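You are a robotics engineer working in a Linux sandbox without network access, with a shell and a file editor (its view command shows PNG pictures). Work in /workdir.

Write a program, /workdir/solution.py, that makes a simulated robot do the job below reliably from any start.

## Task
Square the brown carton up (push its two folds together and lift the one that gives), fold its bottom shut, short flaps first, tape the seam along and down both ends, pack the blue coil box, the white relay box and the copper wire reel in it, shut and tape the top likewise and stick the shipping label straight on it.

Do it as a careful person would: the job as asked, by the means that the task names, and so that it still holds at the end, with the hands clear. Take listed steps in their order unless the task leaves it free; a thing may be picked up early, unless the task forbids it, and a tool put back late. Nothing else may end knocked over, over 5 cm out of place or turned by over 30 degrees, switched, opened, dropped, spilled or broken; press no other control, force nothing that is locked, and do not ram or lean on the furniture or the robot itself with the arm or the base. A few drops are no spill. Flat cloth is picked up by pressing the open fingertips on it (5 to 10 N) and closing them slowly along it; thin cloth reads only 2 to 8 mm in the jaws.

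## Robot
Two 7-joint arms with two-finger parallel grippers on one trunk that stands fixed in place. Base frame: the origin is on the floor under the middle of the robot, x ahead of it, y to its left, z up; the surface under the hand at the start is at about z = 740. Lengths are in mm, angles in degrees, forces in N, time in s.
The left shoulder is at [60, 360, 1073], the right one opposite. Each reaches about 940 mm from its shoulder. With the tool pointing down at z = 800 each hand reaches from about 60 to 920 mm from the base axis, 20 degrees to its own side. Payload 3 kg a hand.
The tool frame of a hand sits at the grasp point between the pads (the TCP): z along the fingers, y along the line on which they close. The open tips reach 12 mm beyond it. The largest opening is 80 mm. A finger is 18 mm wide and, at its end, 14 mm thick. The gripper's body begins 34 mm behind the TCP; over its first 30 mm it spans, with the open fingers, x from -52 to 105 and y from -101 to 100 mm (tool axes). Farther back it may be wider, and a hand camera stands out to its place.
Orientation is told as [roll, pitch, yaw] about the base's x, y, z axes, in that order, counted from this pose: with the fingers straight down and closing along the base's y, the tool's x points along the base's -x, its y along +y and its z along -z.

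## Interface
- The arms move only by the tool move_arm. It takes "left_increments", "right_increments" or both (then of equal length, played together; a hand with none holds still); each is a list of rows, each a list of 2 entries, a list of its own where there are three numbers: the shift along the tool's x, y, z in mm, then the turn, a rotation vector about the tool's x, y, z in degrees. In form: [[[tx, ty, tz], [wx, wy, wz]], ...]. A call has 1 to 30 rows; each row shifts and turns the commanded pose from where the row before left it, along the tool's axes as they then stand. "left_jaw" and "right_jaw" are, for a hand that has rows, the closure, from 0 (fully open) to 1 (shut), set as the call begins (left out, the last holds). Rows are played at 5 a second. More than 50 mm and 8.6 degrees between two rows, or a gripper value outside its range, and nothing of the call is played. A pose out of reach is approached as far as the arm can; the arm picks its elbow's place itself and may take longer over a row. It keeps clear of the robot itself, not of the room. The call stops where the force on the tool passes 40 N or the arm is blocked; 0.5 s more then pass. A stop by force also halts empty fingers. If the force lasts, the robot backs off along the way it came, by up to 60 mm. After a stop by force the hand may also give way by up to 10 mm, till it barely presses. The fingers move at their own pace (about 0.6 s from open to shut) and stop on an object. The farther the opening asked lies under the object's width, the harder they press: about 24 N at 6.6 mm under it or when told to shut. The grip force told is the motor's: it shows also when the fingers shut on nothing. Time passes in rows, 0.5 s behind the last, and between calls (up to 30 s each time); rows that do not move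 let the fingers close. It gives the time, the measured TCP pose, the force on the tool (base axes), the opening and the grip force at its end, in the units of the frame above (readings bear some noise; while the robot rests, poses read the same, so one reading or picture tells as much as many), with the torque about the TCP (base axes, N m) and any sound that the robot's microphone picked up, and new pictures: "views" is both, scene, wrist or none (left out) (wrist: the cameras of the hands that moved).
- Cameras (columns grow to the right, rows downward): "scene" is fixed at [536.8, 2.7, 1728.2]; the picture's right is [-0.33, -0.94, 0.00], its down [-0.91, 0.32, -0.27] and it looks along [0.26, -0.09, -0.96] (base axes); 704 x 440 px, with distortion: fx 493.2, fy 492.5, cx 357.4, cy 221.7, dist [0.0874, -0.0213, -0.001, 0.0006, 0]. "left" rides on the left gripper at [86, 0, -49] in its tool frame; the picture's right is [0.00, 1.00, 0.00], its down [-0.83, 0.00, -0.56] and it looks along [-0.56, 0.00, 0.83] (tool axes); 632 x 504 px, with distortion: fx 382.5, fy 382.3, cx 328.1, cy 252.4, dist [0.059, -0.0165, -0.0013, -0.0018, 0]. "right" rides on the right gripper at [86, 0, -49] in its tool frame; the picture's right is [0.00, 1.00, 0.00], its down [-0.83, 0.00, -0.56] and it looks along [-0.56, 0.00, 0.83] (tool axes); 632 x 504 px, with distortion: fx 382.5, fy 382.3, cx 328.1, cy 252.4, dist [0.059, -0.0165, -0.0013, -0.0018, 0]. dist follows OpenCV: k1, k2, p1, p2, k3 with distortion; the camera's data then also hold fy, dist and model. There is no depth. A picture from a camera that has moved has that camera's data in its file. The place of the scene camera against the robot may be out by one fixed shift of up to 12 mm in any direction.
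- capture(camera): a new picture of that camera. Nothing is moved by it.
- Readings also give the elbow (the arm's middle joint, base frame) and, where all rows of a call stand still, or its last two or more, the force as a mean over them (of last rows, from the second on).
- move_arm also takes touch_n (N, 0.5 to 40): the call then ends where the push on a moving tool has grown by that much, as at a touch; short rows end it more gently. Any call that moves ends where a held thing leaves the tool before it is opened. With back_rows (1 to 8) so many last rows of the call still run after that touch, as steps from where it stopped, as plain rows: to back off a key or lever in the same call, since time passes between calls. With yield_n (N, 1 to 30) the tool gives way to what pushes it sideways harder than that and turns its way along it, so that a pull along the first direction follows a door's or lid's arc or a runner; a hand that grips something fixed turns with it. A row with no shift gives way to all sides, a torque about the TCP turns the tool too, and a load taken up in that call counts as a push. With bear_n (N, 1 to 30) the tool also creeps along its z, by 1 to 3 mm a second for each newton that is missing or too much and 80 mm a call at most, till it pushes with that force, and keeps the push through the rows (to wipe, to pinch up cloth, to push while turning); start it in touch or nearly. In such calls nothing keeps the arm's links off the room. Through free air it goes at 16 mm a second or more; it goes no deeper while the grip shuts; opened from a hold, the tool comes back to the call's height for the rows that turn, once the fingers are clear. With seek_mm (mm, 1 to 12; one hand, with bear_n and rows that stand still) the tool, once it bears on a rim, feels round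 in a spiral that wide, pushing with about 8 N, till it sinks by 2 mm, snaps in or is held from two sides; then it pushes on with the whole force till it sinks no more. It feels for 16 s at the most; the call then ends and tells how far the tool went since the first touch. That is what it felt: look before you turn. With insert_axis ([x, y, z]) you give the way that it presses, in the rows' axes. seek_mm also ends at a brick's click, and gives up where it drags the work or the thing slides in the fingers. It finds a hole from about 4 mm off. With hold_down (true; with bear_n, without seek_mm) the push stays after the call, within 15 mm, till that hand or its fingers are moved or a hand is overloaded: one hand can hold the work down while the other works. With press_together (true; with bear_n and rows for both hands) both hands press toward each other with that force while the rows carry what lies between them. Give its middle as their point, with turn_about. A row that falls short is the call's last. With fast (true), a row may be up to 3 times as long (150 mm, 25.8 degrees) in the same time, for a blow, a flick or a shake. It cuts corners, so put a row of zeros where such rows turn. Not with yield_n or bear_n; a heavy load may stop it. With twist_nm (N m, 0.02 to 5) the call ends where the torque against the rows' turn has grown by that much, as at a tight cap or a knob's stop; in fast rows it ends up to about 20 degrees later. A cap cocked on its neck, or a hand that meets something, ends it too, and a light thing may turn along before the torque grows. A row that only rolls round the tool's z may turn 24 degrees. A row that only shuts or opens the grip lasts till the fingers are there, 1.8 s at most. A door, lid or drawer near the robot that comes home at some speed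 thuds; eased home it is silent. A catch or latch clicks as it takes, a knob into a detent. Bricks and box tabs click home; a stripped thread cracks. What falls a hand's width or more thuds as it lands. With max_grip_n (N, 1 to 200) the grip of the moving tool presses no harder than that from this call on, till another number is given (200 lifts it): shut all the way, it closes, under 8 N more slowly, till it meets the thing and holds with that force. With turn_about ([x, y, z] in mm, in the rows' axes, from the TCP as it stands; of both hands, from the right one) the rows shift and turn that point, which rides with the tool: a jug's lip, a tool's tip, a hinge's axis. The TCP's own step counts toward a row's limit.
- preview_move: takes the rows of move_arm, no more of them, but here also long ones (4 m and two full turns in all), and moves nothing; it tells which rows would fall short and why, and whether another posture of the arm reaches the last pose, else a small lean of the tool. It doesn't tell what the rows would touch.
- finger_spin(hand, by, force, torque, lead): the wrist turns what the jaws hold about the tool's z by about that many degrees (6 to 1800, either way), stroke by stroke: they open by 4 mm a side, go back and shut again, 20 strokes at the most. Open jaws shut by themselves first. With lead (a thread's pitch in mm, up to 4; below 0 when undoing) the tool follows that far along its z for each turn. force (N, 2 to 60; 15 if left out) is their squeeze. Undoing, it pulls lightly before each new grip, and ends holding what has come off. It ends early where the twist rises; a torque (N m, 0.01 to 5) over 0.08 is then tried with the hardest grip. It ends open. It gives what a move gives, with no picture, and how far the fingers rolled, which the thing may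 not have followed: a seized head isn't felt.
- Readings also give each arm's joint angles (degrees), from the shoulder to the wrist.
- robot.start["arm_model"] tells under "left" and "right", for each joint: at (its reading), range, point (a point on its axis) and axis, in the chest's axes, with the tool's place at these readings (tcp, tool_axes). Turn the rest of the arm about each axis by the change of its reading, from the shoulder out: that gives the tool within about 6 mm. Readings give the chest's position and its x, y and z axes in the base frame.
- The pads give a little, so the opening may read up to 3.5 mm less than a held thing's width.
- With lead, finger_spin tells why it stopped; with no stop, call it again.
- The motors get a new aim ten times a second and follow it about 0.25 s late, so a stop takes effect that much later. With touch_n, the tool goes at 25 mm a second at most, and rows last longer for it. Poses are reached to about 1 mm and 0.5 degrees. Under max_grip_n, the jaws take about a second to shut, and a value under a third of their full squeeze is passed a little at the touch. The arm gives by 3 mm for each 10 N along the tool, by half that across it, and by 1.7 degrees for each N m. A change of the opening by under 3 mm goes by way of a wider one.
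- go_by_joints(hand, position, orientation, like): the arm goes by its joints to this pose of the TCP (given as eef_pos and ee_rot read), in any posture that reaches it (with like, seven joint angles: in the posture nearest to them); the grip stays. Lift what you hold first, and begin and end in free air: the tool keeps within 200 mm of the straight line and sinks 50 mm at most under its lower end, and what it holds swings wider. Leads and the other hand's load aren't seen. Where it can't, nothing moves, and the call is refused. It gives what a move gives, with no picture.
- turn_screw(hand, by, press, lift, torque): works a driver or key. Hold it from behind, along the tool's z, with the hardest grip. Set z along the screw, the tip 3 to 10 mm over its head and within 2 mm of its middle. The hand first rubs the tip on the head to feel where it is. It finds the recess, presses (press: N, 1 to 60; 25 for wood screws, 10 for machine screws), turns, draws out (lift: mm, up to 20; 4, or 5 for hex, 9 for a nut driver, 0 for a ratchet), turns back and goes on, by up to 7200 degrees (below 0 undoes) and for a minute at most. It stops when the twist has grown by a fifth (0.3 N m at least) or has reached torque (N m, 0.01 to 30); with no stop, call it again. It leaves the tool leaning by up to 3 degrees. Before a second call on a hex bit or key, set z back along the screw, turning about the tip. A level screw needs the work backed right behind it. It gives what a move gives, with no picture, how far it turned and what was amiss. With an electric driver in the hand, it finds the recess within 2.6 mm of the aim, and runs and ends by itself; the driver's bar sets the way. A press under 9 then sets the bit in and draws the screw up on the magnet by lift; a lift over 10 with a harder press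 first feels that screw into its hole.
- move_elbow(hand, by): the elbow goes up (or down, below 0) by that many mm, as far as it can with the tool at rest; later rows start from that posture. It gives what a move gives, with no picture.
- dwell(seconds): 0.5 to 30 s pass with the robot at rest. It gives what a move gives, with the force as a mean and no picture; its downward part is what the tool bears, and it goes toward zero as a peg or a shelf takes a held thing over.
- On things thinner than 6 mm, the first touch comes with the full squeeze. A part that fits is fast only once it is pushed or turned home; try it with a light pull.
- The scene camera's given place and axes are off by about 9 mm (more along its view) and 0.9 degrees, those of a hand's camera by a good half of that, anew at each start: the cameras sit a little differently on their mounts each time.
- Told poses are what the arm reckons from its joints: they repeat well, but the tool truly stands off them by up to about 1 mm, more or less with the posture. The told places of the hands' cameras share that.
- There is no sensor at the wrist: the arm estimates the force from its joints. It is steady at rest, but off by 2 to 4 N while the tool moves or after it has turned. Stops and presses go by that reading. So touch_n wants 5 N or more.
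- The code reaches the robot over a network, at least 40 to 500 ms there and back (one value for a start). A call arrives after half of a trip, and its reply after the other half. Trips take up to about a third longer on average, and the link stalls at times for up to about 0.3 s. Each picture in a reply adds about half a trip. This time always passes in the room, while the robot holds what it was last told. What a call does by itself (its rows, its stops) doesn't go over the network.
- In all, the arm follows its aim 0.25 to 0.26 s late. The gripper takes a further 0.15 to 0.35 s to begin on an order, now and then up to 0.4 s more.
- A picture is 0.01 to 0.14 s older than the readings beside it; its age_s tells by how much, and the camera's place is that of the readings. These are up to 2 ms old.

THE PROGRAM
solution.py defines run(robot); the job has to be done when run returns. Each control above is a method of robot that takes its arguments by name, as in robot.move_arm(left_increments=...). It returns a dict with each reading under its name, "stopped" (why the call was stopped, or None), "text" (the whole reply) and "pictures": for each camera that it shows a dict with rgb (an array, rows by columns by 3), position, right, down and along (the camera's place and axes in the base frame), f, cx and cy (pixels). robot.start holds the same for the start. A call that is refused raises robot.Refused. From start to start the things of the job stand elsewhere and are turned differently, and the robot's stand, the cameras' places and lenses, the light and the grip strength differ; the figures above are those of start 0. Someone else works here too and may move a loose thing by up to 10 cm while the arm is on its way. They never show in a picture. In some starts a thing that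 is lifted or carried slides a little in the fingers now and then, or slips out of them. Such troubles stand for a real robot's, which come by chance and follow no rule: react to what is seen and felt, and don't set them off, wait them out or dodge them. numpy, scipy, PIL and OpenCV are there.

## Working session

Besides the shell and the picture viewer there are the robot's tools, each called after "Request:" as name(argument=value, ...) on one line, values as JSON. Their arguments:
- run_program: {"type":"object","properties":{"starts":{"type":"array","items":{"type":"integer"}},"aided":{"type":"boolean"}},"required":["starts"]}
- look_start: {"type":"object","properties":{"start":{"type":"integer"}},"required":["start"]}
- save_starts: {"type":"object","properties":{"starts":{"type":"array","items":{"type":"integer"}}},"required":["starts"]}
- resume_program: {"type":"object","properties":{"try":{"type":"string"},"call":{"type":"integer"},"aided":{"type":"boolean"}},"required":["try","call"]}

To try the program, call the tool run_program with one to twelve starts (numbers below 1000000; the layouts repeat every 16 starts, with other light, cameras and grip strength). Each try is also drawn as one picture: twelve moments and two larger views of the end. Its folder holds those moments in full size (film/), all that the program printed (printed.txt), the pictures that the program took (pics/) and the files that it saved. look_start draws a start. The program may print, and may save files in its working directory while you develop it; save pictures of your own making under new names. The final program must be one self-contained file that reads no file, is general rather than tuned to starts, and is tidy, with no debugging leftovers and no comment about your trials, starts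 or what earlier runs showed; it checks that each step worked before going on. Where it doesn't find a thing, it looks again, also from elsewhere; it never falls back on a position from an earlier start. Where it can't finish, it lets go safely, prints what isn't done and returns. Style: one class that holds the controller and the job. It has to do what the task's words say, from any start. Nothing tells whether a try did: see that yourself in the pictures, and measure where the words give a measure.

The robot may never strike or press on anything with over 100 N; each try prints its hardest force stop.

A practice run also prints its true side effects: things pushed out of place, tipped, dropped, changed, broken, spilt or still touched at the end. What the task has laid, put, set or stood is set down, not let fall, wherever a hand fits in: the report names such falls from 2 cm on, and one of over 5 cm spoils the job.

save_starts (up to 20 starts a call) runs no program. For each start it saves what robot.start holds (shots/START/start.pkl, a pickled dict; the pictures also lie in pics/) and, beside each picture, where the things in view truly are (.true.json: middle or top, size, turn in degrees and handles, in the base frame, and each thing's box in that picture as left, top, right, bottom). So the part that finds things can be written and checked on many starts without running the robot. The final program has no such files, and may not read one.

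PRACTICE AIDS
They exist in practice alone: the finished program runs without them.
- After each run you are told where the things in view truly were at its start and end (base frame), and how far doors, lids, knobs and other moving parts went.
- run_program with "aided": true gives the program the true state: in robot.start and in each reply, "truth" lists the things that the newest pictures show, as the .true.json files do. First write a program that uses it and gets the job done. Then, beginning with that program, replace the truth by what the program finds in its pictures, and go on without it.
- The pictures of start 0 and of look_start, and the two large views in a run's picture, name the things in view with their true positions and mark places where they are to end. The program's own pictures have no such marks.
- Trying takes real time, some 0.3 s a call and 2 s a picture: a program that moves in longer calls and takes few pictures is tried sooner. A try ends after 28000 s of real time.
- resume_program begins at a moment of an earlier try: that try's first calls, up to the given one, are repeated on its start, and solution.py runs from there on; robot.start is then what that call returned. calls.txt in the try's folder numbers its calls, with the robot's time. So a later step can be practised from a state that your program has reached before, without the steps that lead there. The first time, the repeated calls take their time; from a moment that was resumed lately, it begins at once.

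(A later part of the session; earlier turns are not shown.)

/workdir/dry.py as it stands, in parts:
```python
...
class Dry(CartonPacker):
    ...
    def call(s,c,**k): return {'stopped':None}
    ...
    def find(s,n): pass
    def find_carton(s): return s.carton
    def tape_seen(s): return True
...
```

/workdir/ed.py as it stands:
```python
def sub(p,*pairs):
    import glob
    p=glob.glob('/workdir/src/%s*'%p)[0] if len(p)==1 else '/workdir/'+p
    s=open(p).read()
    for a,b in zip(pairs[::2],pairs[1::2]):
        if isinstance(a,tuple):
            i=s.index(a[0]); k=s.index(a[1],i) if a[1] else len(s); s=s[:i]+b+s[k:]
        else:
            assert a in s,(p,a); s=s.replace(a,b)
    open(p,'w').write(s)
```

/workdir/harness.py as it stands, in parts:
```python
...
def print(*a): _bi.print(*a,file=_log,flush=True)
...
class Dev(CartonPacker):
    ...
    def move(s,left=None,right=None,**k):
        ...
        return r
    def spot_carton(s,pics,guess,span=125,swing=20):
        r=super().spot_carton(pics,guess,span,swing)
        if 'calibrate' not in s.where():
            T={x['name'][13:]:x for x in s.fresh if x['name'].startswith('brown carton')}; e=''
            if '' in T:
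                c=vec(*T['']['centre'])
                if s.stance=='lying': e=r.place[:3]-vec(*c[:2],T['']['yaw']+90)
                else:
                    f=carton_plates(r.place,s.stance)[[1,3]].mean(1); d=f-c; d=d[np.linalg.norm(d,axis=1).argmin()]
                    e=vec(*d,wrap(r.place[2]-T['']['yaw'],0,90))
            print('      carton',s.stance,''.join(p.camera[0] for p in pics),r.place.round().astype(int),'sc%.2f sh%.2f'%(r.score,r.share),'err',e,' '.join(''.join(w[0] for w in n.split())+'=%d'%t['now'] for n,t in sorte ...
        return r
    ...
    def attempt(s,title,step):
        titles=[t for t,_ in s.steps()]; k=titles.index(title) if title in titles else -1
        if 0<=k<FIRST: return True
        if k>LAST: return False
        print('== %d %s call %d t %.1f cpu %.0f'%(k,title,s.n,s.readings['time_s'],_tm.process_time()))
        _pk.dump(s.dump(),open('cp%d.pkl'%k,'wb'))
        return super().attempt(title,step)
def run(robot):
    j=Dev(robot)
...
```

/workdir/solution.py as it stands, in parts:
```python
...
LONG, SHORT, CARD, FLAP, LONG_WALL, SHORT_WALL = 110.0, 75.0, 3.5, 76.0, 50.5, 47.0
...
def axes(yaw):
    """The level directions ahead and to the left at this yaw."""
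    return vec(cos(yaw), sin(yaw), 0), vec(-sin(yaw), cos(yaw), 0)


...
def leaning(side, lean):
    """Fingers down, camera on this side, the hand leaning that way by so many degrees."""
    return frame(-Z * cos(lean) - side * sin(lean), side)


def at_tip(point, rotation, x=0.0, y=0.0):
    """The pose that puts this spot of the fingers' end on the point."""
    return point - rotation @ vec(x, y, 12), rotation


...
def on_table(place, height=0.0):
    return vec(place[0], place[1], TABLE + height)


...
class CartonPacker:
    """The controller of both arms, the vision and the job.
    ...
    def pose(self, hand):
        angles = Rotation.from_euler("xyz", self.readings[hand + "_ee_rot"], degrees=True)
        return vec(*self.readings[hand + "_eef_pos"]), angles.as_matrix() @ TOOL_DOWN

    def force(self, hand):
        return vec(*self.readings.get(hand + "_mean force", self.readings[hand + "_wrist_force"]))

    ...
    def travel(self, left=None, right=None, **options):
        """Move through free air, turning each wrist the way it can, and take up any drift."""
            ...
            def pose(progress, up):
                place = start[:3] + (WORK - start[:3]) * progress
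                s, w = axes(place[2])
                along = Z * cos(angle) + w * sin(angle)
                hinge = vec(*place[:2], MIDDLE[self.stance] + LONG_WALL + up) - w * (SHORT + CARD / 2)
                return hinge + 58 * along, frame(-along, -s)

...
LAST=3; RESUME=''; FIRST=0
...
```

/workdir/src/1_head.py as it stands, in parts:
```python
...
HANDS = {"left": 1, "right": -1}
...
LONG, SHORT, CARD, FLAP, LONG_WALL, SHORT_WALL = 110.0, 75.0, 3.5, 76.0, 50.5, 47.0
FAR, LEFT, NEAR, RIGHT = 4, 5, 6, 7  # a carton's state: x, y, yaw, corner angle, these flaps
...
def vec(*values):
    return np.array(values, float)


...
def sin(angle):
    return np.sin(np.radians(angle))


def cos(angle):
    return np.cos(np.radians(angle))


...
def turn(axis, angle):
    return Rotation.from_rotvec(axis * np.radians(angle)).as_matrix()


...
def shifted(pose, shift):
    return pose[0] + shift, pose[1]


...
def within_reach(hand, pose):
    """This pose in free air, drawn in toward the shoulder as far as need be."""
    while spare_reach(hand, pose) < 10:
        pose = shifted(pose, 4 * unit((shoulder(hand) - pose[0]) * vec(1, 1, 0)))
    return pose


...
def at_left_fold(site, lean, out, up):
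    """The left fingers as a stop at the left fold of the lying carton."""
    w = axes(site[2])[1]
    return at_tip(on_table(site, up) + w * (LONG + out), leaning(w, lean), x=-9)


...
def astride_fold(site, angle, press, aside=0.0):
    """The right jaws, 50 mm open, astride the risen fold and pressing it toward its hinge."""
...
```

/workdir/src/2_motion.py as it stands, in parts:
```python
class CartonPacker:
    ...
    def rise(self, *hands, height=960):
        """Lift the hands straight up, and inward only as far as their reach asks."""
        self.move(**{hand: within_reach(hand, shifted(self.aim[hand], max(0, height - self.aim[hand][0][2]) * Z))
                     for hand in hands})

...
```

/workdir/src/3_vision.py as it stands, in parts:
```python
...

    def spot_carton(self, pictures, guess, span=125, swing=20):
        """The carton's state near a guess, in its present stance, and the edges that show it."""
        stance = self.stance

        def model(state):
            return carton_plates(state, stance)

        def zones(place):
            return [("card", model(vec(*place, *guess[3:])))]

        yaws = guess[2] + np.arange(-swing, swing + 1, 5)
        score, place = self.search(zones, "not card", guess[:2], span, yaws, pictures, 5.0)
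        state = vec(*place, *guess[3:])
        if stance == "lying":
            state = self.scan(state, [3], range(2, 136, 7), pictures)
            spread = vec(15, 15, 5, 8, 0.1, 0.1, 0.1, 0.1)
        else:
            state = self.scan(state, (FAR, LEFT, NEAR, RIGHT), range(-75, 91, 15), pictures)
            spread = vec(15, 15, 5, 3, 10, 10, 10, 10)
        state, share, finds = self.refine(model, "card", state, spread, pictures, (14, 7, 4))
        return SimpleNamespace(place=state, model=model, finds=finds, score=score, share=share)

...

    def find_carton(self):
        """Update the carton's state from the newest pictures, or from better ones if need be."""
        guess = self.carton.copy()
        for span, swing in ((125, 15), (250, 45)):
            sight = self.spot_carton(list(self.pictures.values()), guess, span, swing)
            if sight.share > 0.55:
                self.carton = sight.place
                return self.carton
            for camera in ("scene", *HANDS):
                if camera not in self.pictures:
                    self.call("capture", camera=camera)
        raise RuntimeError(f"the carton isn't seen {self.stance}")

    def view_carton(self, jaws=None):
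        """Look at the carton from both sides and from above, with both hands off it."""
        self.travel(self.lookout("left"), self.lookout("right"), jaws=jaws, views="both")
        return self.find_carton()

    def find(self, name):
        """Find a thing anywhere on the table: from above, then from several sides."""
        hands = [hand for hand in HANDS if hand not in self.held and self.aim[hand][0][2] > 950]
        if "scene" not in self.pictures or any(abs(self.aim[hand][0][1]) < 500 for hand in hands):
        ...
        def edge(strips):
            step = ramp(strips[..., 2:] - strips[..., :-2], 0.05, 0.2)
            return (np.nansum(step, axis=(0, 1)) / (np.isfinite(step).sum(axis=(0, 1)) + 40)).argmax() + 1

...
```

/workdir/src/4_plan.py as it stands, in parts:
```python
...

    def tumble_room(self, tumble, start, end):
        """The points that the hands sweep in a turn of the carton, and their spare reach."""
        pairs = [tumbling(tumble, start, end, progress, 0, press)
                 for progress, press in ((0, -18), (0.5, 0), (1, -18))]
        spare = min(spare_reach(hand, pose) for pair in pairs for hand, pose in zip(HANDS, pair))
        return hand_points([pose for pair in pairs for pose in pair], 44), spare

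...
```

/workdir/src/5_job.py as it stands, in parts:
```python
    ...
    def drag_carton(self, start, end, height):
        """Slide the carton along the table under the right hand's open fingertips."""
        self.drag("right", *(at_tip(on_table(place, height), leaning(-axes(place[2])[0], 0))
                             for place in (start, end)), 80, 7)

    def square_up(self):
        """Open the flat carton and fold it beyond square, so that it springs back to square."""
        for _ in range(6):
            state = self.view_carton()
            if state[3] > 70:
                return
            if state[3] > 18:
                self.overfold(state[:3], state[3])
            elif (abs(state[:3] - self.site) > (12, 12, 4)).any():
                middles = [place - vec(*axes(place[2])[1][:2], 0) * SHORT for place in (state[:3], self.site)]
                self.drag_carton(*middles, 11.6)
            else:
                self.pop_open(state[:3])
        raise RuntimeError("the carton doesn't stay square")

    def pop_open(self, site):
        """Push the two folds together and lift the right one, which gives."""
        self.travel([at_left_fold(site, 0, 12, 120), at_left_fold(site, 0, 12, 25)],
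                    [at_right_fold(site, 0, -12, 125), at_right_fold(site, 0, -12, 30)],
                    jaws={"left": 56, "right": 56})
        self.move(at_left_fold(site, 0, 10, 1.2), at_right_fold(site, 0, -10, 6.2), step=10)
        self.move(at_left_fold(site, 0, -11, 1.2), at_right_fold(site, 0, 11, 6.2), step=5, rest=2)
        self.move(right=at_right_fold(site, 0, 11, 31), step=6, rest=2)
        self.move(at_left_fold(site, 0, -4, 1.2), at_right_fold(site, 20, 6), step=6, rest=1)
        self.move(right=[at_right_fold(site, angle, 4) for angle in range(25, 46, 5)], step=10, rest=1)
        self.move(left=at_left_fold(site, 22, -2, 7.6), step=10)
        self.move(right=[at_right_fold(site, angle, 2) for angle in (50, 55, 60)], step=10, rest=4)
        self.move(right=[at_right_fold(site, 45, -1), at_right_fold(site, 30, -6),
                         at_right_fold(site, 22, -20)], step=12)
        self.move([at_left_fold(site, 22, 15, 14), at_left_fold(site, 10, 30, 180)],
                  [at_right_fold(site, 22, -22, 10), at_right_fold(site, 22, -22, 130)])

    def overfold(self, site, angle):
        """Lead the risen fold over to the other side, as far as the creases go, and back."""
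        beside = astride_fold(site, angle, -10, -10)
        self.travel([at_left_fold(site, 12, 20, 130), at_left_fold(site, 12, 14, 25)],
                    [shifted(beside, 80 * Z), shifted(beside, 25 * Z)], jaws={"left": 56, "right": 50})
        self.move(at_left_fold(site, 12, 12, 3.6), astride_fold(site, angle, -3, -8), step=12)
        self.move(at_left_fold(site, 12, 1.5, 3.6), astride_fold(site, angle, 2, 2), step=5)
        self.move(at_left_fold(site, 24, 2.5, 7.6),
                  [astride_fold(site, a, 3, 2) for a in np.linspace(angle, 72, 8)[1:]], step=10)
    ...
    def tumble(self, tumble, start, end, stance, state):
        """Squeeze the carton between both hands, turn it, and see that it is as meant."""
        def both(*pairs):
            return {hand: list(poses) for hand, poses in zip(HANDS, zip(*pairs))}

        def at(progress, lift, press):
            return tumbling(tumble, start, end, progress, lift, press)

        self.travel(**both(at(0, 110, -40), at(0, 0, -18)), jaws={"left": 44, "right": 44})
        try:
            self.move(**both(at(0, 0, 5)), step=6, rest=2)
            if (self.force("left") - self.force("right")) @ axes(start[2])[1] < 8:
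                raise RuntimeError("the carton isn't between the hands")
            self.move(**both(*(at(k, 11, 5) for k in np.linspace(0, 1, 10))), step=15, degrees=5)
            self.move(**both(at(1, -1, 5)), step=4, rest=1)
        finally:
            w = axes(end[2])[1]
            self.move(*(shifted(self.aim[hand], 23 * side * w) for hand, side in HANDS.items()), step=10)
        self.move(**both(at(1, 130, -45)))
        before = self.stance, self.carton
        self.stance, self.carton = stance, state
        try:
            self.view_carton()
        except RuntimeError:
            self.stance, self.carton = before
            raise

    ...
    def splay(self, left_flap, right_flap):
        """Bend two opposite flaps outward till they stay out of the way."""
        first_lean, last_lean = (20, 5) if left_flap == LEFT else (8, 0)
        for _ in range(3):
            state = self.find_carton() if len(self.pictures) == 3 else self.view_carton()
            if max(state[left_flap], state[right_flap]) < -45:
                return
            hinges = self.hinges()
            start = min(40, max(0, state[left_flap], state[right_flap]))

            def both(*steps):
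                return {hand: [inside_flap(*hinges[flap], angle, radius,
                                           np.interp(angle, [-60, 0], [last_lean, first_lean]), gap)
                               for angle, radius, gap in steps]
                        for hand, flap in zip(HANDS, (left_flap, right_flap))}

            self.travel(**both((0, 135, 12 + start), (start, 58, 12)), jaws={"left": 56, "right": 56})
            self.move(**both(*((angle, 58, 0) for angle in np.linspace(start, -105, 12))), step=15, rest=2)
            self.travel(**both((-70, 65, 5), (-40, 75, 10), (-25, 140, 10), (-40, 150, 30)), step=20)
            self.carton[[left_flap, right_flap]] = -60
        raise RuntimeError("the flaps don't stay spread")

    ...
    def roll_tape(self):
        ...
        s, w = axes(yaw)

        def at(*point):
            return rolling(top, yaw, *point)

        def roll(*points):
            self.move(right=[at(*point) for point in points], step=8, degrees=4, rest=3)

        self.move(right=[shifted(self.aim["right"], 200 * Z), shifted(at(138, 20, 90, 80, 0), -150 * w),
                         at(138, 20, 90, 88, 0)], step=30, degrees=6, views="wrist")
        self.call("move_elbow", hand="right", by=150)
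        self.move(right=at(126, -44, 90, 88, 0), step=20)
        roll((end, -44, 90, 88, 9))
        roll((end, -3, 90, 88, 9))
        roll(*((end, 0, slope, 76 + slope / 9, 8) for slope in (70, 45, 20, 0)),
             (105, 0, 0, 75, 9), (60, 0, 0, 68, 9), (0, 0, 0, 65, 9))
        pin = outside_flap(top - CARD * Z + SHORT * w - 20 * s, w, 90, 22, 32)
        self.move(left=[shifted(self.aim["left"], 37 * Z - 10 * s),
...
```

```bash
cd /workdir; grep -H "^==" runs/051*/log.txt; grep -h "pop_open" runs/050*/log.txt runs/051_start[46]/log.txt | cut -c1-140 | awk 'NR<=70' | grep -v "e0\.[0-9] F.* e[01]\.[0-9]" | head -50; sed -n 1,5p runs/051_start6/calls.txt | cut -c1-200
```

```text
runs/051_start0/log.txt:== 0 find the things call 0 t 0.0 cpu 0
runs/051_start0/log.txt:== 1 make room call 4 t 16.4 cpu 18
runs/051_start0/log.txt:== 2 square the carton up call 33 t 107.9 cpu 25
runs/051_start0/log.txt:== -1 take the hands away call 86 t 254.7 cpu 28
runs/051_start13/log.txt:== 0 find the things call 0 t 0.0 cpu 0
runs/051_start13/log.txt:== 1 make room call 4 t 15.7 cpu 19
runs/051_start13/log.txt:== -1 take the hands away call 26 t 147.4 cpu 90
runs/051_start4/log.txt:== 0 find the things call 0 t 0.0 cpu 0
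runs/051_start4/log.txt:== 1 make room call 4 t 15.8 cpu 18
runs/051_start4/log.txt:== 2 square the carton up call 45 t 136.6 cpu 37
runs/051_start4/log.txt:== -1 take the hands away call 83 t 221.4 cpu 42
runs/051_start6/log.txt:== 0 find the things call 0 t 0.0 cpu 0
runs/051_start6/log.txt:== 1 make room call 4 t 16.6 cpu 17
runs/051_start6/log.txt:== 2 square the carton up call 23 t 73.7 cpu 20
runs/051_start6/log.txt:== 3 stand it up call 50 t 155.2 cpu 22
runs/051_start6/log.txt:== -1 take the hands away call 57 t 177.3 cpu 22
 53 164.7 square_up>pop_open l[670  16 754] e9.9 F[-5 21  4] w55.8 r[ 719 -369  755] e12.2 F[  1 -17   0] w56.1  
 54 167.0 square_up>pop_open r[ 719 -367  781] e10.4 F[  1 -15   3] w56.1  
 55 168.8 square_up>pop_open l[668  17 754] e4.4 F[-1  9  1] w55.8 r[ 718 -361  801] e6.8 F[ 1 -7  1] w56.1  
 56 171.9 square_up>pop_open r[ 714 -327  858] e5.9 F[ 1 -6  6] w56.1  
 57 173.3 square_up>pop_open l[667  20 756] e1.4 F[ 0  5 -4] w55.8  
 58 176.2 square_up>pop_open r[ 710 -297  879] e3.1 F[ 0 -1  3] w56.1  
 59 179.3 square_up>pop_open r[ 721 -378  803] e1.0 F[0 2 0] w56.1  
 55 150.3 square_up>pop_open l[664 -31 779] e1.5 F[-3 -1 -4] w55.7 r[ 721 -440  777] e0.9 F[3 0 2] w56.1  
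 56 151.4 square_up>pop_open l[665 -33 755] e1.7 F[-3 -1 -2] w55.7 r[ 721 -437  754] e1.0 F[ 3 -1  3] w56.1  
 57 153.4 square_up>pop_open l[669 -44 755] e9.9 F[-8 21  1] w55.9 r[ 719 -429  755] e12.6 F[  7 -22   0] w56.1  
 58 155.4 square_up>pop_open r[ 719 -426  780] e10.1 F[  7 -20   0] w56.1  
 59 157.0 square_up>pop_open l[668 -43 754] e4.6 F[-4  8 -1] w55.9 r[ 718 -420  800] e6.2 F[  5 -12   0] w56.1  
 60 159.7 square_up>pop_open r[ 714 -386  856] e4.9 F[  5 -10   4] w56.1  
 61 160.9 square_up>pop_open l[666 -39 756] e2.3 F[-3  3 -4] w55.7  
 62 163.5 square_up>pop_open r[ 709 -356  879] e2.6 F[ 4 -5  3] w56.1  
 63 166.2 square_up>pop_open r[ 721 -438  803] e0.9 F[4 0 1] w56.1  
 64 168.0 square_up>pop_open l[662 -10 932] e2.0 F[-3 -1 -4] w55.7 r[ 721 -440  933] e1.0 F[ 5 -2  0] w56.1  
 52 157.1 square_up>pop_open l[646 -31 777] e1.3 F[0 1 2] w55.8 r[ 755 -429  778] e1.3 F[1 2 5] w55.8  
 54 160.2 square_up>pop_open l[651 -46 753] e8.8 F[-9 20  6] w56.2 r[ 751 -419  756] e11.4 F[  7 -19   3] w55.8  
 55 162.2 square_up>pop_open r[ 750 -416  782] e9.5 F[  6 -16   3] w55.8  
 56 163.8 square_up>pop_open l[650 -43 753] e4.6 F[-3  9  3] w56.2 r[ 750 -409  801] e5.5 F[  3 -10   4] w55.8  
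 57 166.6 square_up>pop_open r[ 741 -377  857] e4.7 F[ 4 -6  7] w55.8  
 58 167.8 square_up>pop_open l[648 -40 755] e2.4 F[-1  5  2] w55.8  
 59 170.3 square_up>pop_open r[ 733 -348  879] e2.5 F[ 1 -4  6] w55.8  
 60 173.1 square_up>pop_open r[ 755 -428  804] e1.5 F[0 2 3] w55.8  
 61 174.9 square_up>pop_open l[640 -12 930] e1.4 F[ 0 -1  1] w55.8 r[ 755 -429  934] e1.3 F[0 1 3] w55.8  
 30  98.3 square_up>pop_open l[605 -85 778] e0.5 F[-1 -1  0] w55.9 r[ 662 -494  777] e2.4 F[0 2 1] w55.9  
 31  99.8 square_up>pop_open l[606 -88 754] e1.3 F[ 0 -1 -1] w55.9 r[ 662 -491  754] e1.7 F[-1  2  1] w55.9  
 32 102.0 square_up>pop_open l[610 -99 754] e9.1 F[-5 23  7] w56.3 r[ 659 -483  756] e13.3 F[  3 -21   0] w55.9  
 33 104.2 square_up>pop_open r[ 659 -481  781] e11.3 F[  3 -17   2] w55.9  
 34 106.1 square_up>pop_open l[608 -98 754] e3.6 F[ 0 10  3] w56.3 r[ 659 -474  801] e7.0 F[-1 -9  3] w55.9  
 35 109.1 square_up>pop_open r[ 655 -441  857] e5.8 F[ 0 -6  5] w55.9  
 36 110.6 square_up>pop_open l[607 -94 756] e1.3 F[ 0  4 -1] w55.9  
 37 113.4 square_up>pop_open r[ 650 -411  879] e3.6 F[-1 -3  3] w56.1  
 38 116.4 square_up>pop_open r[ 663 -492  803] e1.2 F[-1  1  1] w55.9  
 39 118.4 square_up>pop_open l[602 -66 930] e0.8 F[-1  1  0] w55.9 r[ 662 -494  933] e2.2 F[-2  3  1] w55.9  
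1 3.1 s move_arm
2 8.6 s move_arm
3 12.0 s move_arm
4 16.6 s move_arm
5 36.9 s move_arm
```

```bash
cd /workdir; cat > build.sh <<'E'
#!/bin/bash
# build.sh final | [EXP=file] build.sh LAST [RUN FIRST]
cd /workdir; cat src/*.py > solution.py
if [ "$1" != final ]; then echo "LAST=${1:-99}; RESUME='$2'; FIRST=${3:-0}" >> solution.py; cat harness.py >> solution.py; [ -n "$EXP" ] && cat $EXP >> solution.py; fi
python3 -m py_compile solution.py; [ -n "$2" ] && grep "^== $3 " runs/$2/log.txt; true
E
cat > exp1.py <<'E'
def _pop(s,site):
    w=axes(site[2])[1]
    def L(lean,h,out): return at_tip(on_table(site,h)+w*(LONG+out),leaning(w,lean),x=-9)
    def Rr(lean,h,out): return at_tip(on_table(site,h)-w*(LONG+2*SHORT+out),leaning(w,-lean),x=9)
    Dev.move=CartonPacker.move
    s.travel([L(0,120,12),L(0,25,12)],[Rr(0,125,12),Rr(0,30,12)],jaws={"left":56,"right":56})
    for ll,lh,rl,rh in [(0,1.2,0,1.2),(0,1.2,0,1.2),(6,3,0,1.2),(6,4.5,0,1.2),(-3,1.2,0,1.2),(0,1.2,-5,3),(6,3,-5,3),(6,3,8,5),(6,3,8,7),(6,3,8,9),(0,3.5,0,1.2),(3,2,3,2),(10,4.2,0,1.2),(0,1.2,8,7),(0,1.2,0,1.2)]:
        s.move(L(ll,lh+3,8),Rr(rl,rh+3,8),step=15)
        s.move([L(ll,lh,5),L(ll,lh,-11)],[Rr(rl,rh,5),Rr(rl,rh,-11)],step=5,rest=2,views='scene')
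        a=s.truth['brown carton left wall']['now']; f=s.force('left').round(),s.force('right').round(); z=s.pose('left')[0][2],s.pose('right')[0][2]
        s.move(right=Rr(rl,rh+14,-11),step=5,rest=2,views='scene')
        print('trial',ll,lh,rl,rh,'squeezed',a,'lifted',s.truth['brown carton left wall']['now'],f,np.round(z,1),s.force('right').round(), s.truth['brown carton']['centre'])
        s.move(right=Rr(rl,rh+1,-8),step=5)
        s.move(L(ll,lh+1,8),Rr(rl,rh+1,8),step=6,rest=2,views='scene')
        print('    rest',s.truth['brown carton left wall']['now'])
    raise SystemExit
Dev.pop_open=_pop
E
EXP=exp1.py ./build.sh 2 051_start6 2
```

```text
== 2 square the carton up call 23 t 73.7 cpu 20
```

Request:
resume_program(try="051_start6", call=23, aided=true)

```text
start 6: the program ran to its end; ended at 540 s after 230 calls; force stops 4, the hardest at 40 N; side effects: none; picture: runs/052_start6/film.png
truly, at the start (base frame, mm): brown carton middle [735.0, -206.0, 742.0], turned -72.0 degrees; blue coil box middle [752.0, 138.0, 758.0], turned -167.0 degrees; brown carton inside top [693.0, -220.0, 818.0], turned -72.0 degrees; white relay box middle [670.0, 275.0, 757.0], turned -43.0 degrees; copper wire reel middle [630.0, 69.0, 760.0], turned 102.0 degrees; shipping label middle [779.0, 9.0, 815.0], turned -92.0 degrees; brown carton left bottom flap middle [643.0, -199.0, 748.0], turned to 0.0 degrees (shut 90.0, open 0.0); brown carton front bottom flap middle [651.0, -234.0, 742.0], turned to 0.0 degrees (shut 90.0, open 0.0); brown carton back bottom flap middle [698.0, -376.0, 751.0], turned to 0.0 degrees (shut 90.0, open 0.0); brown carton left wall middle [724.0, -172.0, 748.0], turned to 2.0 degrees (shut 90.0, open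 0.0); label feeder middle [812.0, 8.0, 777.0], turned -92.0 degrees; masking tape middle [790.0, 305.0, 752.0], turned -90.0 degrees; brown carton back wall middle [782.0, -348.0, 751.0], turned to 178.0 degrees (shut 90.0, open 0.0); brown carton left top flap middle [805.0, -146.0, 748.0], turned to 0.0 degrees (shut 90.0, open 0.0); brown carton front top flap middle [819.0, -178.0, 742.0], turned to 0.0 degrees (shut 90.0, open 0.0)
truly, at the end (base frame, mm): brown carton middle [618.0, -216.0, 742.0], turned -82.0 degrees; blue coil box middle [746.0, 173.0, 758.0], turned -165.0 degrees; brown carton inside top [574.0, -223.0, 818.0], turned -82.0 degrees; white relay box middle [670.0, 275.0, 757.0], turned -43.0 degrees; copper wire reel middle [600.0, 209.0, 760.0], turned 102.0 degrees; shipping label middle [779.0, 9.0, 815.0], turned -92.0 degrees; brown carton right bottom flap middle [560.0, -411.0, 744.0], turned to -0.0 degrees (shut 90.0, open 0.0); brown carton back bottom flap middle [551.0, -377.0, 751.0], turned to 0.0 degrees (shut 90.0, open 0.0); brown carton back wall middle [639.0, -365.0, 751.0], turned to 178.0 degrees (shut 90.0, open 0.0)
truly, parts that move: brown carton left bottom flap turns from 90 (shut) to 0 (open) degrees: 0 at the start, 0 to 0 on the way, 0 at the end; brown carton front bottom flap turns from 90 (shut) to 0 (open) degrees: 0 at the start, 0 to 0.1 on the way, 0.1 at the end; brown carton back bottom flap turns from 90 (shut) to 0 (open) degrees: 0 at the start, 0 to 0 on the way, 0 at the end; brown carton left wall turns from 90 (shut) to 0 (open) degrees: 2 at the start, 2 to 8.4 on the way, 2 at the end; brown carton back wall turns from 90 (shut) to 0 (open) degrees: 178 at the start, 171.6 to 178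 on the way, 178 at the end; brown carton left top flap turns from 90 (shut) to 0 (open) degrees: 0 at the start, 0 to 0 on the way, 0 at the end; brown carton front top flap turns from 90 (shut) to 0 (open) degrees: 0 at the start, 0 to 0.1 on the way, 0.1 at the end; brown carton back top flap turns from 90 (shut) to 0 (open) degrees: 0 at the start, 0 to 0 on the way, 0 at the end
```

```bash
cd /workdir; grep -A400 "^== 2" runs/052_start6/log.txt | cut -c1-200 | head -60; cat runs/052_start6/printed.txt | head
```

```text
== 2 square the carton up call 23 t 73.7 cpu 1
 24  77.6 square_up>view_carton l[ 607   80 1101] e1.4 F[0 0 1] w3.2 r[ 607 -322 1101] e1.3 F[ 0 -2 -2] w80.1  PIC
      carton lying srl [ 735 -206   18    2    0    0    0    0] sc0.94 sh0.95 err [0.5 0.1 0.1] bbf=0 btf=0 fbf=0 ftf=0 lbf=0 ltf=0 lw=2
 25  81.8 square_up>drag_carton>drag r[ 758 -279  788] e2.0 F[ 0 -1  0] w80.1  
 26  83.6 square_up>drag_carton>drag r[ 759 -279  764] e7.5 F[-5 -1 12] w80.1  
 27  86.8 square_up>drag_carton>drag r[ 636 -291  764] e8.3 F[ 6  0 14] w79.9  
 28  88.6 square_up>drag_carton>drag r[ 631 -292  923] e2.6 F[ 0  0 -1] w80.1  
 29  91.2 square_up>view_carton l[ 607   80 1101] e0.9 F[-1  1  1] w3.2 r[ 606 -323 1101] e1.9 F[ 0 -1 -1] w80.1  PIC
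      carton lying srl [ 624 -214    8    2    0    0    0    0] sc0.93 sh0.99 err [0.  0.8 0.1] bbf=0 btf=0 fbf=0 ftf=0 lbf=0 ltf=0 lw=2
trial 0 1.2 0 1.2 squeezed 2.6 lifted 8.0 (array([-7., 22.,  8.]), array([  3., -20.,   0.])) [753.5 754.8] [  3. -19.   1.] [625.0, -216.0, 742.0]
    rest 2.0
trial 0 1.2 0 1.2 squeezed 2.7 lifted 8.2 (array([-5., 22.,  7.]), array([  3., -20.,  -1.])) [753.1 755.6] [  3. -18.   1.] [624.0, -217.0, 742.0]
    rest 2.0
trial 6 3 0 1.2 squeezed 2.3 lifted 7.9 (array([-6., 22.,  7.]), array([  2., -20.,   1.])) [753.7 754.8] [  2. -18.   1.] [624.0, -216.0, 742.0]
    rest 2.0
trial 6 4.5 0 1.2 squeezed 2.0 lifted 2.0 (array([-5., 22.,  7.]), array([  4., -19.,   1.])) [755.  755.7] [  3. -20.   0.] [625.0, -216.0, 746.0]
    rest 2.0
trial -3 1.2 0 1.2 squeezed 2.5 lifted 8.2 (array([-5., 24.,  8.]), array([  5., -21.,   0.])) [753.1 755.4] [  3. -20.   1.] [625.0, -217.0, 742.0]
    rest 2.0
trial 0 1.2 -5 3 squeezed 2.7 lifted 8.3 (array([-8., 25., 10.]), array([  3., -23.,   0.])) [753.  758.2] [  1. -20.   1.] [625.0, -217.0, 742.0]
    rest 2.0
trial 6 3 -5 3 squeezed 2.4 lifted 8.1 (array([-6., 23.,  8.]), array([  3., -21.,   1.])) [753.2 757.8] [  4. -19.   2.] [625.0, -216.0, 742.0]
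    rest 2.0
trial 6 3 8 5 squeezed 2.0 lifted 2.0 (array([-5., 24.,  7.]), array([  4., -21.,   2.])) [753.4 758.7] [  2. -18.   0.] [625.0, -217.0, 747.0]
    rest 2.0
Trying to square the carton up: stopped in row 3 (left hand): the force on the tool passed its limit at 40 N (the readings are from after the stop); the commanded pose is now the measured one
      carton lying srl [ 623 -216    8    2    0    0    0    0] sc0.93 sh0.99 err [ 0.5 -0.6 -0.7] bbf=0 btf=0 fbf=0 ftf=0 lbf=0 ltf=0 lw=2
trial 0 1.2 0 1.2 squeezed 2.6 lifted 8.2 (array([-7., 23.,  9.]), array([  2., -20.,   0.])) [752.9 756. ] [  3. -18.   2.] [625.0, -217.0, 742.0]
    rest 2.0
trial 0 1.2 0 1.2 squeezed 2.7 lifted 8.1 (array([-4., 22.,  8.]), array([  2., -20.,   1.])) [753.2 756. ] [  3. -17.   2.] [625.0, -217.0, 742.0]
    rest 2.0
trial 6 3 0 1.2 squeezed 2.4 lifted 8.2 (array([-8., 21.,  8.]), array([  2., -19.,   0.])) [753.2 756.2] [  3. -17.   1.] [625.0, -216.0, 742.0]
    rest 2.0
trial 6 4.5 0 1.2 squeezed 2.0 lifted 2.0 (array([-6., 21.,  7.]), array([  3., -19.,   1.])) [755.1 756. ] [  3. -20.   1.] [625.0, -216.0, 746.0]
    rest 2.0
trial -3 1.2 0 1.2 squeezed 2.1 lifted 8.3 (array([-8., 25.,  6.]), array([  4., -21.,  -1.])) [753.  756.5] [  3. -19.   1.] [625.0, -217.0, 742.0]
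    rest 2.0
trial 0 1.2 -5 3 squeezed 2.6 lifted 8.1 (array([-9., 25.,  9.]), array([  3., -19.,   1.])) [752.8 758.5] [  3. -17.   2.] [625.0, -217.0, 742.0]
    rest 2.0
trial 6 3 -5 3 squeezed 2.5 lifted 8.0 (array([-7., 24.,  9.]), array([  3., -19.,   0.])) [753.4 758.9] [  3. -16.   2.] [625.0, -216.0, 742.0]
    rest 2.0
Trying to square the carton up: stopped in row 3 (left hand): the force on the tool passed its limit at 40 N (the readings are from after the stop); the commanded pose is now the measured one
      carton lying srl [ 623 -215    8    2    0    0    0    0] sc0.94 sh0.99 err [ 0.2 -0.3  0.2] bbf=0 btf=0 fbf=0 ftf=0 lbf=0 ltf=0 lw=2
trial 0 1.2 0 1.2 squeezed 2.5 lifted 8.2 (array([-7., 23.,  7.]), array([  3., -20.,   0.])) [754.  755.5] [  4. -20.   4.] [624.0, -217.0, 742.0]
    rest 2.0
trial 0 1.2 0 1.2 squeezed 2.8 lifted 8.4 (array([-7., 22.,  6.]), array([  3., -20.,   1.])) [753.1 756.4] [  3. -20.   1.] [624.0, -217.0, 742.0]
    rest 2.0
trial 6 3 0 1.2 squeezed 2.5 lifted 8.2 (array([-6., 22.,  7.]), array([  3., -19.,   1.])) [753.3 756.4] [  2. -16.   1.] [623.0, -216.0, 742.0]
    rest 2.0
trial 6 4.5 0 1.2 squeezed 2.0 lifted 2.0 (array([-7., 21.,  7.]), array([  3., -19.,   1.])) [755.1 756.2] [  4. -19.   1.] [623.0, -216.0, 746.0]
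    rest 2.0
trial -3 1.2 0 1.2 squeezed 2.5 lifted 8.2 (array([-8., 24.,  7.]), array([  5., -20.,   0.])) [753.3 756.4] [  3. -18.   2.] [623.0, -217.0, 742.0]
    rest 2.0
trial 0 1.2 -5 3 squeezed 2.4 lifted 8.1 (array([-8., 24.,  9.]), array([  4., -17.,   0.])) [752.7 758.6] [  4. -19.   3.] [622.0, -217.0, 742.0]
    rest 2.0
trial 6 3 -5 3 squeezed 2.4 lifted 7.9 (array([-6., 23.,  8.]), array([  2., -20.,   1.])) [753.5 758.8] [  2. -17.   3.] [622.0, -216.0, 742.0]
    rest 2.0
trial 6 3 8 5 squeezed 2.4 lifted 8.1 (array([-7., 22.,  7.]), array([  3., -19.,   1.])) [753.4 758.8] [  2. -18.   1.] [622.0, -217.0, 742.0]
    rest 2.0
trial 6 3 8 7 squeezed 2.4 lifted 8.1 (array([-8., 22., 11.]), array([  3., -19.,   1.])) [753.4 760.7] [  2. -16.   2.] [622.0, -217.0, 742.0]
```

```bash
cd /workdir
python3 - <<'E'
from ed import sub
sub('2', ('    def move(self','    def travel('), '''    def move(self, left=None, right=None, step=40, degrees=8, rest=0, jaws=None, views=None,
             touch=None):
        """Lead the hands through poses in step with each other; True if a touch ended it.

        Slow work in contact that a brief knock has stopped is taken up once more, more slowly.
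        """
        tracks = tracks_along({hand: [self.aim[hand], *([path] if isinstance(path, tuple) else path)]
                               for hand, path in zip(HANDS, (left, right)) if path is not None},
                              step, degrees, rest)
        options = {hand + "_jaw": 1 - opening / 80 for hand, opening in (jaws or {}).items()}
        if touch:
            options["touch_n"] = touch
        self.heard = ""
        total = max(map(len, tracks.values())) - 1
        for first in range(0, total, 30):
            if views and first + 30 >= total:
                options["views"] = views
            for hand, track in tracks.items():
                options[hand + "_increments"] = increments(track[first:first + 31])
            reply = self.call("move_arm", **options)
            trouble = reply["stopped"] or next((key for key in reply if "out of reach" in key), None)
            if not trouble:
                continue
            self.aim.update({hand: self.pose(hand) for hand in tracks})
            if touch and "as was asked" in trouble:
                return True
            if "passed its limit" not in trouble or not 2.5 < step <= 15:
                raise RuntimeError(trouble)
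            gaps = sum(np.linalg.norm([pose[0] - self.aim[hand][0] for pose in track], axis=1)
                       for hand, track in tracks.items())
            row = first + gaps[first:first + 30].argmin()
            return self.move(**{hand: track[row:] for hand, track in tracks.items()},
                             step=2.5, degrees=degrees, rest=rest, views=views, touch=touch)
        self.aim.update({hand: track[-1] for hand, track in tracks.items()})
        return False

''')
sub('1','def solve(residuals','''def tracks_along(paths, step, degrees, rest):
    """Each hand's poses row by row along its path, all passing their waypoints together."""
    length = max(map(len, paths.values()))
    paths = {hand: path + path[-1:] * (length - len(path)) for hand, path in paths.items()}
    tracks = {hand: path[:1] for hand, path in paths.items()}
    for leg in range(1, length):
        legs = {hand: vec(*increments(path[leg - 1:leg + 1])[0]) for hand, path in paths.items()}
        count = int(np.ceil(max(max(np.linalg.norm(shift) / step, np.linalg.norm(spin) / degrees)
                                for shift, spin in legs.values()) - 1e-6))
        for (hand, (shift, spin)), row in product(legs.items(), range(1, count + 1)):
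            position, rotation = paths[hand][leg - 1]
            tracks[hand].append((position + rotation @ shift * row / count, rotation @ turn(spin, row / count)))
    return {hand: track + track[-1:] * max(rest, len(track) == 1) for hand, track in tracks.items()}


def increments(poses):
    """The shift and the turn from each pose to the next, in the tool's axes."""
    return [[(a[1].T @ (b[0] - a[0])).tolist(), Rotation.from_matrix(a[1].T @ b[1]).as_rotvec(True).tolist()]
            for a, b in zip(poses, poses[1:])]


def solve(residuals''',
('def at_right_fold','def astride_fold'),'''def at_right_fold(site, angle, press, up=0.0):
    """The right fingers pushing at the right fold, as it rises about the lower wall's edge."""
    w = axes(site[2])[1]
    out = LONG + 2 * SHORT * cos(angle) + CARD * sin(angle) - press
    return at_tip(on_table(site, 2 * SHORT * sin(angle) - 5 + up) - w * out,
                  leaning(w, np.interp(angle, [0, 30], [5, 0])), x=9)


''',
"left = [at_left","left = [at_left") if False else None
E
python3 - <<'E'
from ed import sub
s=open('/workdir/src/1_head.py').read()
print('tracks_along' in s)
E
```

```text
False
```

```bash
cd /workdir; python3 - <<'E'
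from ed import sub
sub('1','def solve(residuals','''def tracks_along(paths, step, degrees, rest):
    """Each hand's poses row by row along its path, all passing their waypoints together."""
    length = max(map(len, paths.values()))
    paths = {hand: path + path[-1:] * (length - len(path)) for hand, path in paths.items()}
    tracks = {hand: path[:1] for hand, path in paths.items()}
    for leg in range(1, length):
        legs = {hand: vec(*increments(path[leg - 1:leg + 1])[0]) for hand, path in paths.items()}
        count = int(np.ceil(max(max(np.linalg.norm(shift) / step, np.linalg.norm(spin) / degrees)
                                for shift, spin in legs.values()) - 1e-6))
        for (hand, (shift, spin)), row in product(legs.items(), range(1, count + 1)):
            position, rotation = paths[hand][leg - 1]
            share = row / count
            tracks[hand].append((position + rotation @ shift * share, rotation @ turn(spin, share)))
    return {hand: track + track[-1:] * max(rest, len(track) == 1) for hand, track in tracks.items()}


def increments(poses):
    """The shift and the turn from each pose to the next, in the tool's axes."""
    return [[(a[1].T @ (b[0] - a[0])).tolist(), Rotation.from_matrix(a[1].T @ b[1]).as_rotvec(True).tolist()]
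            for a, b in zip(poses, poses[1:])]


def solve(residuals''',
('def at_right_fold','def astride_fold'),'''def at_right_fold(site, angle, press, up=0.0):
    """The right fingers pushing at the right fold, as it rises about the lower wall's edge."""
    w = axes(site[2])[1]
    out = LONG + 2 * SHORT * cos(angle) + CARD * sin(angle) - press
    return at_tip(on_table(site, 2 * SHORT * sin(angle) - 5 + up) - w * out,
                  leaning(w, np.interp(angle, [0, 30], [5, 0])), x=9)


''')
sub('5',('    def square_up','    def tumble'),'''    def square_up(self):
        """Open the flat carton and fold it beyond square, so that it springs back to square."""
        for _ in range(8):
            state = self.view_carton()
            off_site = abs(state[:3] - self.site) / (12, 12, 4)
            if state[3] > 70:
                return
            if state[3] > 15:
                self.overfold(state[:3], state[3])
            elif off_site.max() > 1:
                middles = [place - vec(*axes(place[2])[1][:2], 0) * SHORT for place in (state[:3], self.site)]
                self.drag_carton(*middles, 11.6)
                self.carton[:3] = self.site
            else:
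                self.pop_open(state[:3])
        raise RuntimeError("the carton doesn't stay square")

    def squeeze(self, yaw):
        """The force with which the hands press toward each other across this direction."""
        return (self.force("left") - self.force("right")) @ axes(yaw)[1] / 2

    def pop_open(self, site):
        """Push the two folds together and lift the right one, which gives."""
        def left(press):
            return at_left_fold(site, 1, -press, 1.6)

        self.travel([at_left_fold(site, 0, 12, 120), at_left_fold(site, 0, 12, 25)],
                    [at_right_fold(site, 0, -12, 125), at_right_fold(site, 0, -12, 30)],
                    jaws={"left": 56, "right": 56})
        self.move(at_left_fold(site, 1, 8, 4), at_right_fold(site, 0, -8, 10), step=10)
        self.move([left(-4), left(11)], [at_right_fold(site, 0, press, 7.5) for press in (-4, 11)],
                  step=3, rest=2)
        self.move(right=at_right_fold(site, 0, 11, 31), step=6, rest=2)
        self.move(left(4), [at_right_fold(site, 20, 6), at_right_fold(site, 27, 4), at_right_fold(site, 33, 4)],
                  step=6, rest=3)
        if self.squeeze(site[2]) > 16:
            self.move(left(2), [at_right_fold(site, 20, 0), at_right_fold(site, 0, 5, 10)], step=10)
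            self.move(at_left_fold(site, 1, 12, 4), at_right_fold(site, 0, -12, 10), step=8)
            self.rise(*HANDS, height=900)
            return
        self.move(right=[at_right_fold(site, angle, 4) for angle in (39, 45)], step=10, rest=1)
        self.move(left=at_left_fold(site, 22, -2, 8.2), step=10)
        self.move(right=[at_right_fold(site, angle, 2) for angle in (50, 55, 60)], step=10, rest=4)
        self.move(right=[at_right_fold(site, 45, -1), at_right_fold(site, 30, -6),
                         at_right_fold(site, 22, -20)], step=12)
        self.move([at_left_fold(site, 22, 15, 14), at_left_fold(site, 10, 30, 180)],
                  [at_right_fold(site, 22, -22, 10), at_right_fold(site, 22, -22, 130)])
        self.carton[3] = 21

    def overfold(self, site, angle):
        """Lead the risen fold over to the other side, as far as the creases go, and back."""
        beside = astride_fold(site, angle, -10, -10)
        self.travel([at_left_fold(site, 12, 20, 130), at_left_fold(site, 12, 14, 25)],
                    [shifted(beside, 80 * Z), shifted(beside, 25 * Z)], jaws={"left": 56, "right": 50})
        self.move(at_left_fold(site, 12, 10, 7), astride_fold(site, angle, -3, -8), step=12)
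        self.move(at_left_fold(site, 12, 1.5, 5.2), astride_fold(site, angle, 2, 2), step=4)
        self.move(at_left_fold(site, 24, 2.5, 8.8),
                  [astride_fold(site, a, 3, 2) for a in np.linspace(angle, 70, 8)[1:]], step=10)
        upright = range(74, 99, 6)
        self.move([at_left_fold(site, 24, max(3, 27 - 74 * cos(a) / sin(a)), 8.8) for a in upright],
                  [astride_fold(site, a, 8, 1) for a in upright], step=6, rest=1)
        self.move(left=[at_left_fold(site, 24, 45, 20), at_left_fold(site, 24, 85, 150),
                        at_left_fold(site, 0, 220, 250)])
        self.move(right=[astride_fold(site, a, 7) for a in np.linspace(102, 133, 8)], step=10, rest=10)
        self.move(right=[astride_fold(site, a, 0) for a in range(125, 74, -10)], step=15, rest=1)
        self.move(right=shifted(self.aim["right"], 100 * Z - 30 * axes(site[2])[1]))
        self.carton[3] = 78

''',
'''(self.force("left") - self.force("right")) @ axes(start[2])[1] < 8''','self.squeeze(start[2]) < 4',
'''self.move(**both(at(0, 0, 5)), step=6, rest=2)''','''self.move(**both(at(0, 0, -6)), step=8)
            self.move(**both(at(0, 0, 5)), step=3, rest=2)''',
'self.travel(**both((-70, 65, 5), (-40, 75, 10), (-25, 140, 10), (-40, 150, 30)), step=20)',
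'''retreat = both((-70, 65, 5), (-40, 75, 10), (-25, 140, 10), (-40, 150, 30))
            self.travel(**{hand: [within_reach(hand, pose) for pose in path] for hand, path in retreat.items()},
                        step=20)''',
'''self.move(right=[shifted(self.aim["right"], 200 * Z), shifted(at(138, 20, 90, 80, 0), -150 * w),
                         at(138, 20, 90, 88, 0)], step=30, degrees=6, views="wrist")''',
'''self.rise("right", height=self.aim["right"][0][2] + 200)
        self.move(right=[shifted(at(138, 20, 90, 80, 0), -150 * w), at(138, 20, 90, 88, 0)],
                  step=30, degrees=6, views="wrist")''')
sub('3',('    def find_carton','    def view_carton'),'''    def find_carton(self):
        """Update the carton's state from the newest pictures; if need be, search more widely."""
        sight = self.spot_carton(list(self.pictures.values()), self.carton)
        if sight.share < 0.7:
            for camera in ("scene", *HANDS):
                if camera not in self.pictures:
                    self.call("capture", camera=camera)
            shapes = ([(angle, 0, 0, 0, 0) for angle in (2, 25, 50, 78)] if self.stance == "lying" else
                      [(90, short, long, short, long) for short, long in
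                       ((0, 0), (0, -60), (-60, -60), (65, -60), (65, 40), (90, 90))])
            for shape in (self.carton[3:], *shapes):
                other = self.spot_carton(list(self.pictures.values()), vec(*self.carton[:3], *shape), 200, 35)
                sight = max(sight, other, key=lambda sight: sight.share)
                if sight.share > 0.7:
                    break
        if sight.share < 0.55:
            raise RuntimeError(f"the carton isn't seen {self.stance}")
        self.carton = sight.place
        return self.carton

''','def spot_carton(self, pictures, guess, span=125, swing=20)','def spot_carton(self, pictures, guess, span=125, swing=15)')
sub('1','y=24','y=26.5')
sub('harness.py','swing=20','swing=15')
E
grep -n "26.5" src/1_head.py; ./build.sh final; python3 dry.py 0 2>&1 | tail -20; cat dry.py | head -60
```

```text
380:        zones=[("card", disc(52, 52, x=74, y=26.5)), ("red", disc(35, 53, x=74, y=26.5)),
382:        parts=[disc(35.5, 53, x=74, y=26.5), block((-116, 14), (-10, 10), (15, 42))],
383:        solids=[disc(54, 0, 58, x=74, y=26.5), block((-116, 30), (-11, 40), (0, 44)),
overfold:1302 l table 0:11
overfold:1303 l table 0:9
overfold:1304 l table 0:9
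overfold:1307 l table 0:9
splay:1411 l reach 0:12
splay:1414 l reach 0:10
fold_short_flaps:1439 r reach 0:12
shut:1476 hands 0:4
shut:1479 hands 0:6
shut:1484 hands 0:1
shut:1485 hands 0:-3
shut:1487 hands 0:3
roll_tape:1524 hands 0:2
roll_tape:1527 hands 0:-3
take_label:1606 l feeder 0:2
stick_label:1626 r reach 0:8
stick_label:1627 hands 0:0
stick_label:1628 hands 0:7
stick_label:1630 hands 0:11
stick_label:1634 hands 0:4
from pdraw import *
import traceback,collections,rec
from scipy.spatial import cKDTree
class Dry(CartonPacker):
    def pose(s,h): return s.aim[h] if hasattr(s,'aim') else super().pose(h)
    def force(s,h): return vec(0,20*HANDS[h],20)
    def opening(s,h): return s.jaw[h]
    def call(s,c,**k): return {'stopped':None}
    def unwind(s,h): pass
    def look_again(s,n,h): pass
    def find(s,n): pass
    def find_carton(s): return s.carton
    def tape_seen(s): return True
    def grip(s,h,o): s.jaw[h]=o or s.w; return s.jaw[h]
    def pick(s,n,h,p,o,w): s.w=w; super().pick(n,h,p,o,w); s.w=3
    def move(s,left=None,right=None,jaws=None,**k):
        s.jaw.update(jaws or {}); P={h:[p] if isinstance(p,tuple) else list(p) for h,p in(('left',left),('right',right)) if p is not None}
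        f=[f for f in traceback.extract_stack() if f.filename=='<string>' and f.name not in('move','travel','rise','grip','roll')][-1]; w='%s:%d'%(f.name,f.lineno)
        for i in range(max(map(len,P.values()))):
            a=dict(s.aim)
            for h in P: s.aim[h]=P[h][min(i,len(P[h])-1)]
            for t in(.25,.5,.75,1):
                now={h:(a[h][0]+(s.aim[h][0]-a[h][0])*t,a[h][1]@Rotation.from_rotvec(Rotation.from_matrix(a[h][1].T@s.aim[h][1]).as_rotvec()*t).as_matrix()) for h in HANDS}
                pts={h:hand_points([now[h]],round(s.jaw[h])) for h in HANDS}
                for h in P:
                    s.rec(w,h[0]+' reach',spare_reach(h,now[h])); s.rec(w,h[0]+' feeder',clearance(pts[h],s.solids(LABEL)) if LABEL in s.places else 99); s.rec(w,h[0]+' table',pts[h][:,2].min()-TABLE+8)
                    s.rec(w,h[0]+' goods',clearance(pts[h],s.solids(*[g for g in GOODS if g in s.places])+s.clutter)+(50 if f.name in('pick','set_down','pack') else 0))
                    if 'right' not in s.held: s.rec(w,h[0]+' gun',clearance(pts[h],s.solids(GUN))+(50 if f.name in('pick','set_down') else 0))
                s.rec(w,'hands',cKDTree(pts['left']).query(pts['right'])[0].min()-5)
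        return False
    def rec(s,w,k,v): s.R[w,k]=min(s.R.get((w,k),999),v)
def dry(L,lim=12):
    j0=layout(L); j=Dry(j0.robot); vars(j).update(vars(j0)); j.R={}; j.jaw={'left':80,'right':80}; j.w=3; j.park(*HANDS); j.make_room()
    j.carton[:3]=j.site; j.view_carton(); j.pop_open(j.site); j.view_carton(); j.overfold(j.site,21); j.carton[3]=80
    j.stand_up(); j.seal(); j.turn_over()
    for n in GOODS: j.pack(n)
    j.seal(); j.stick_label()
    return {k:round(v) for k,v in j.R.items() if v<lim}
if __name__=='__main__':
    A=collections.defaultdict(dict)
    for a in sys.argv[1:]:
        if '=' in a: exec(a); continue
        try:
            for k,v in dry(int(a)).items(): A[k][a]=v
        except RuntimeError as e: print(a,e)
    for k,v in A.items(): print(*k,*(['%s:%d'%x for x in v.items()] if len(set(v.values()))>1 or len(v)<3 else ['all',*set(v.values())]))
```

```bash
cd /workdir; python3 - <<'E'
from ed import sub
sub('harness.py','        return super().attempt(title,step)\n','''        if not(ONCE and k>=3): return super().attempt(title,step)
        try: step(); return True
        except RuntimeError as e:
            print('FAILED',title,e)
            for c in('scene',*HANDS): s.call('capture',camera=c)
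            raise SystemExit
''')
sub('build.sh','FIRST=${3:-0}"','FIRST=${3:-0}; ONCE=${ONCE:-0}"')
E
ONCE=1 ./build.sh 10
```

```text
(no output)
```

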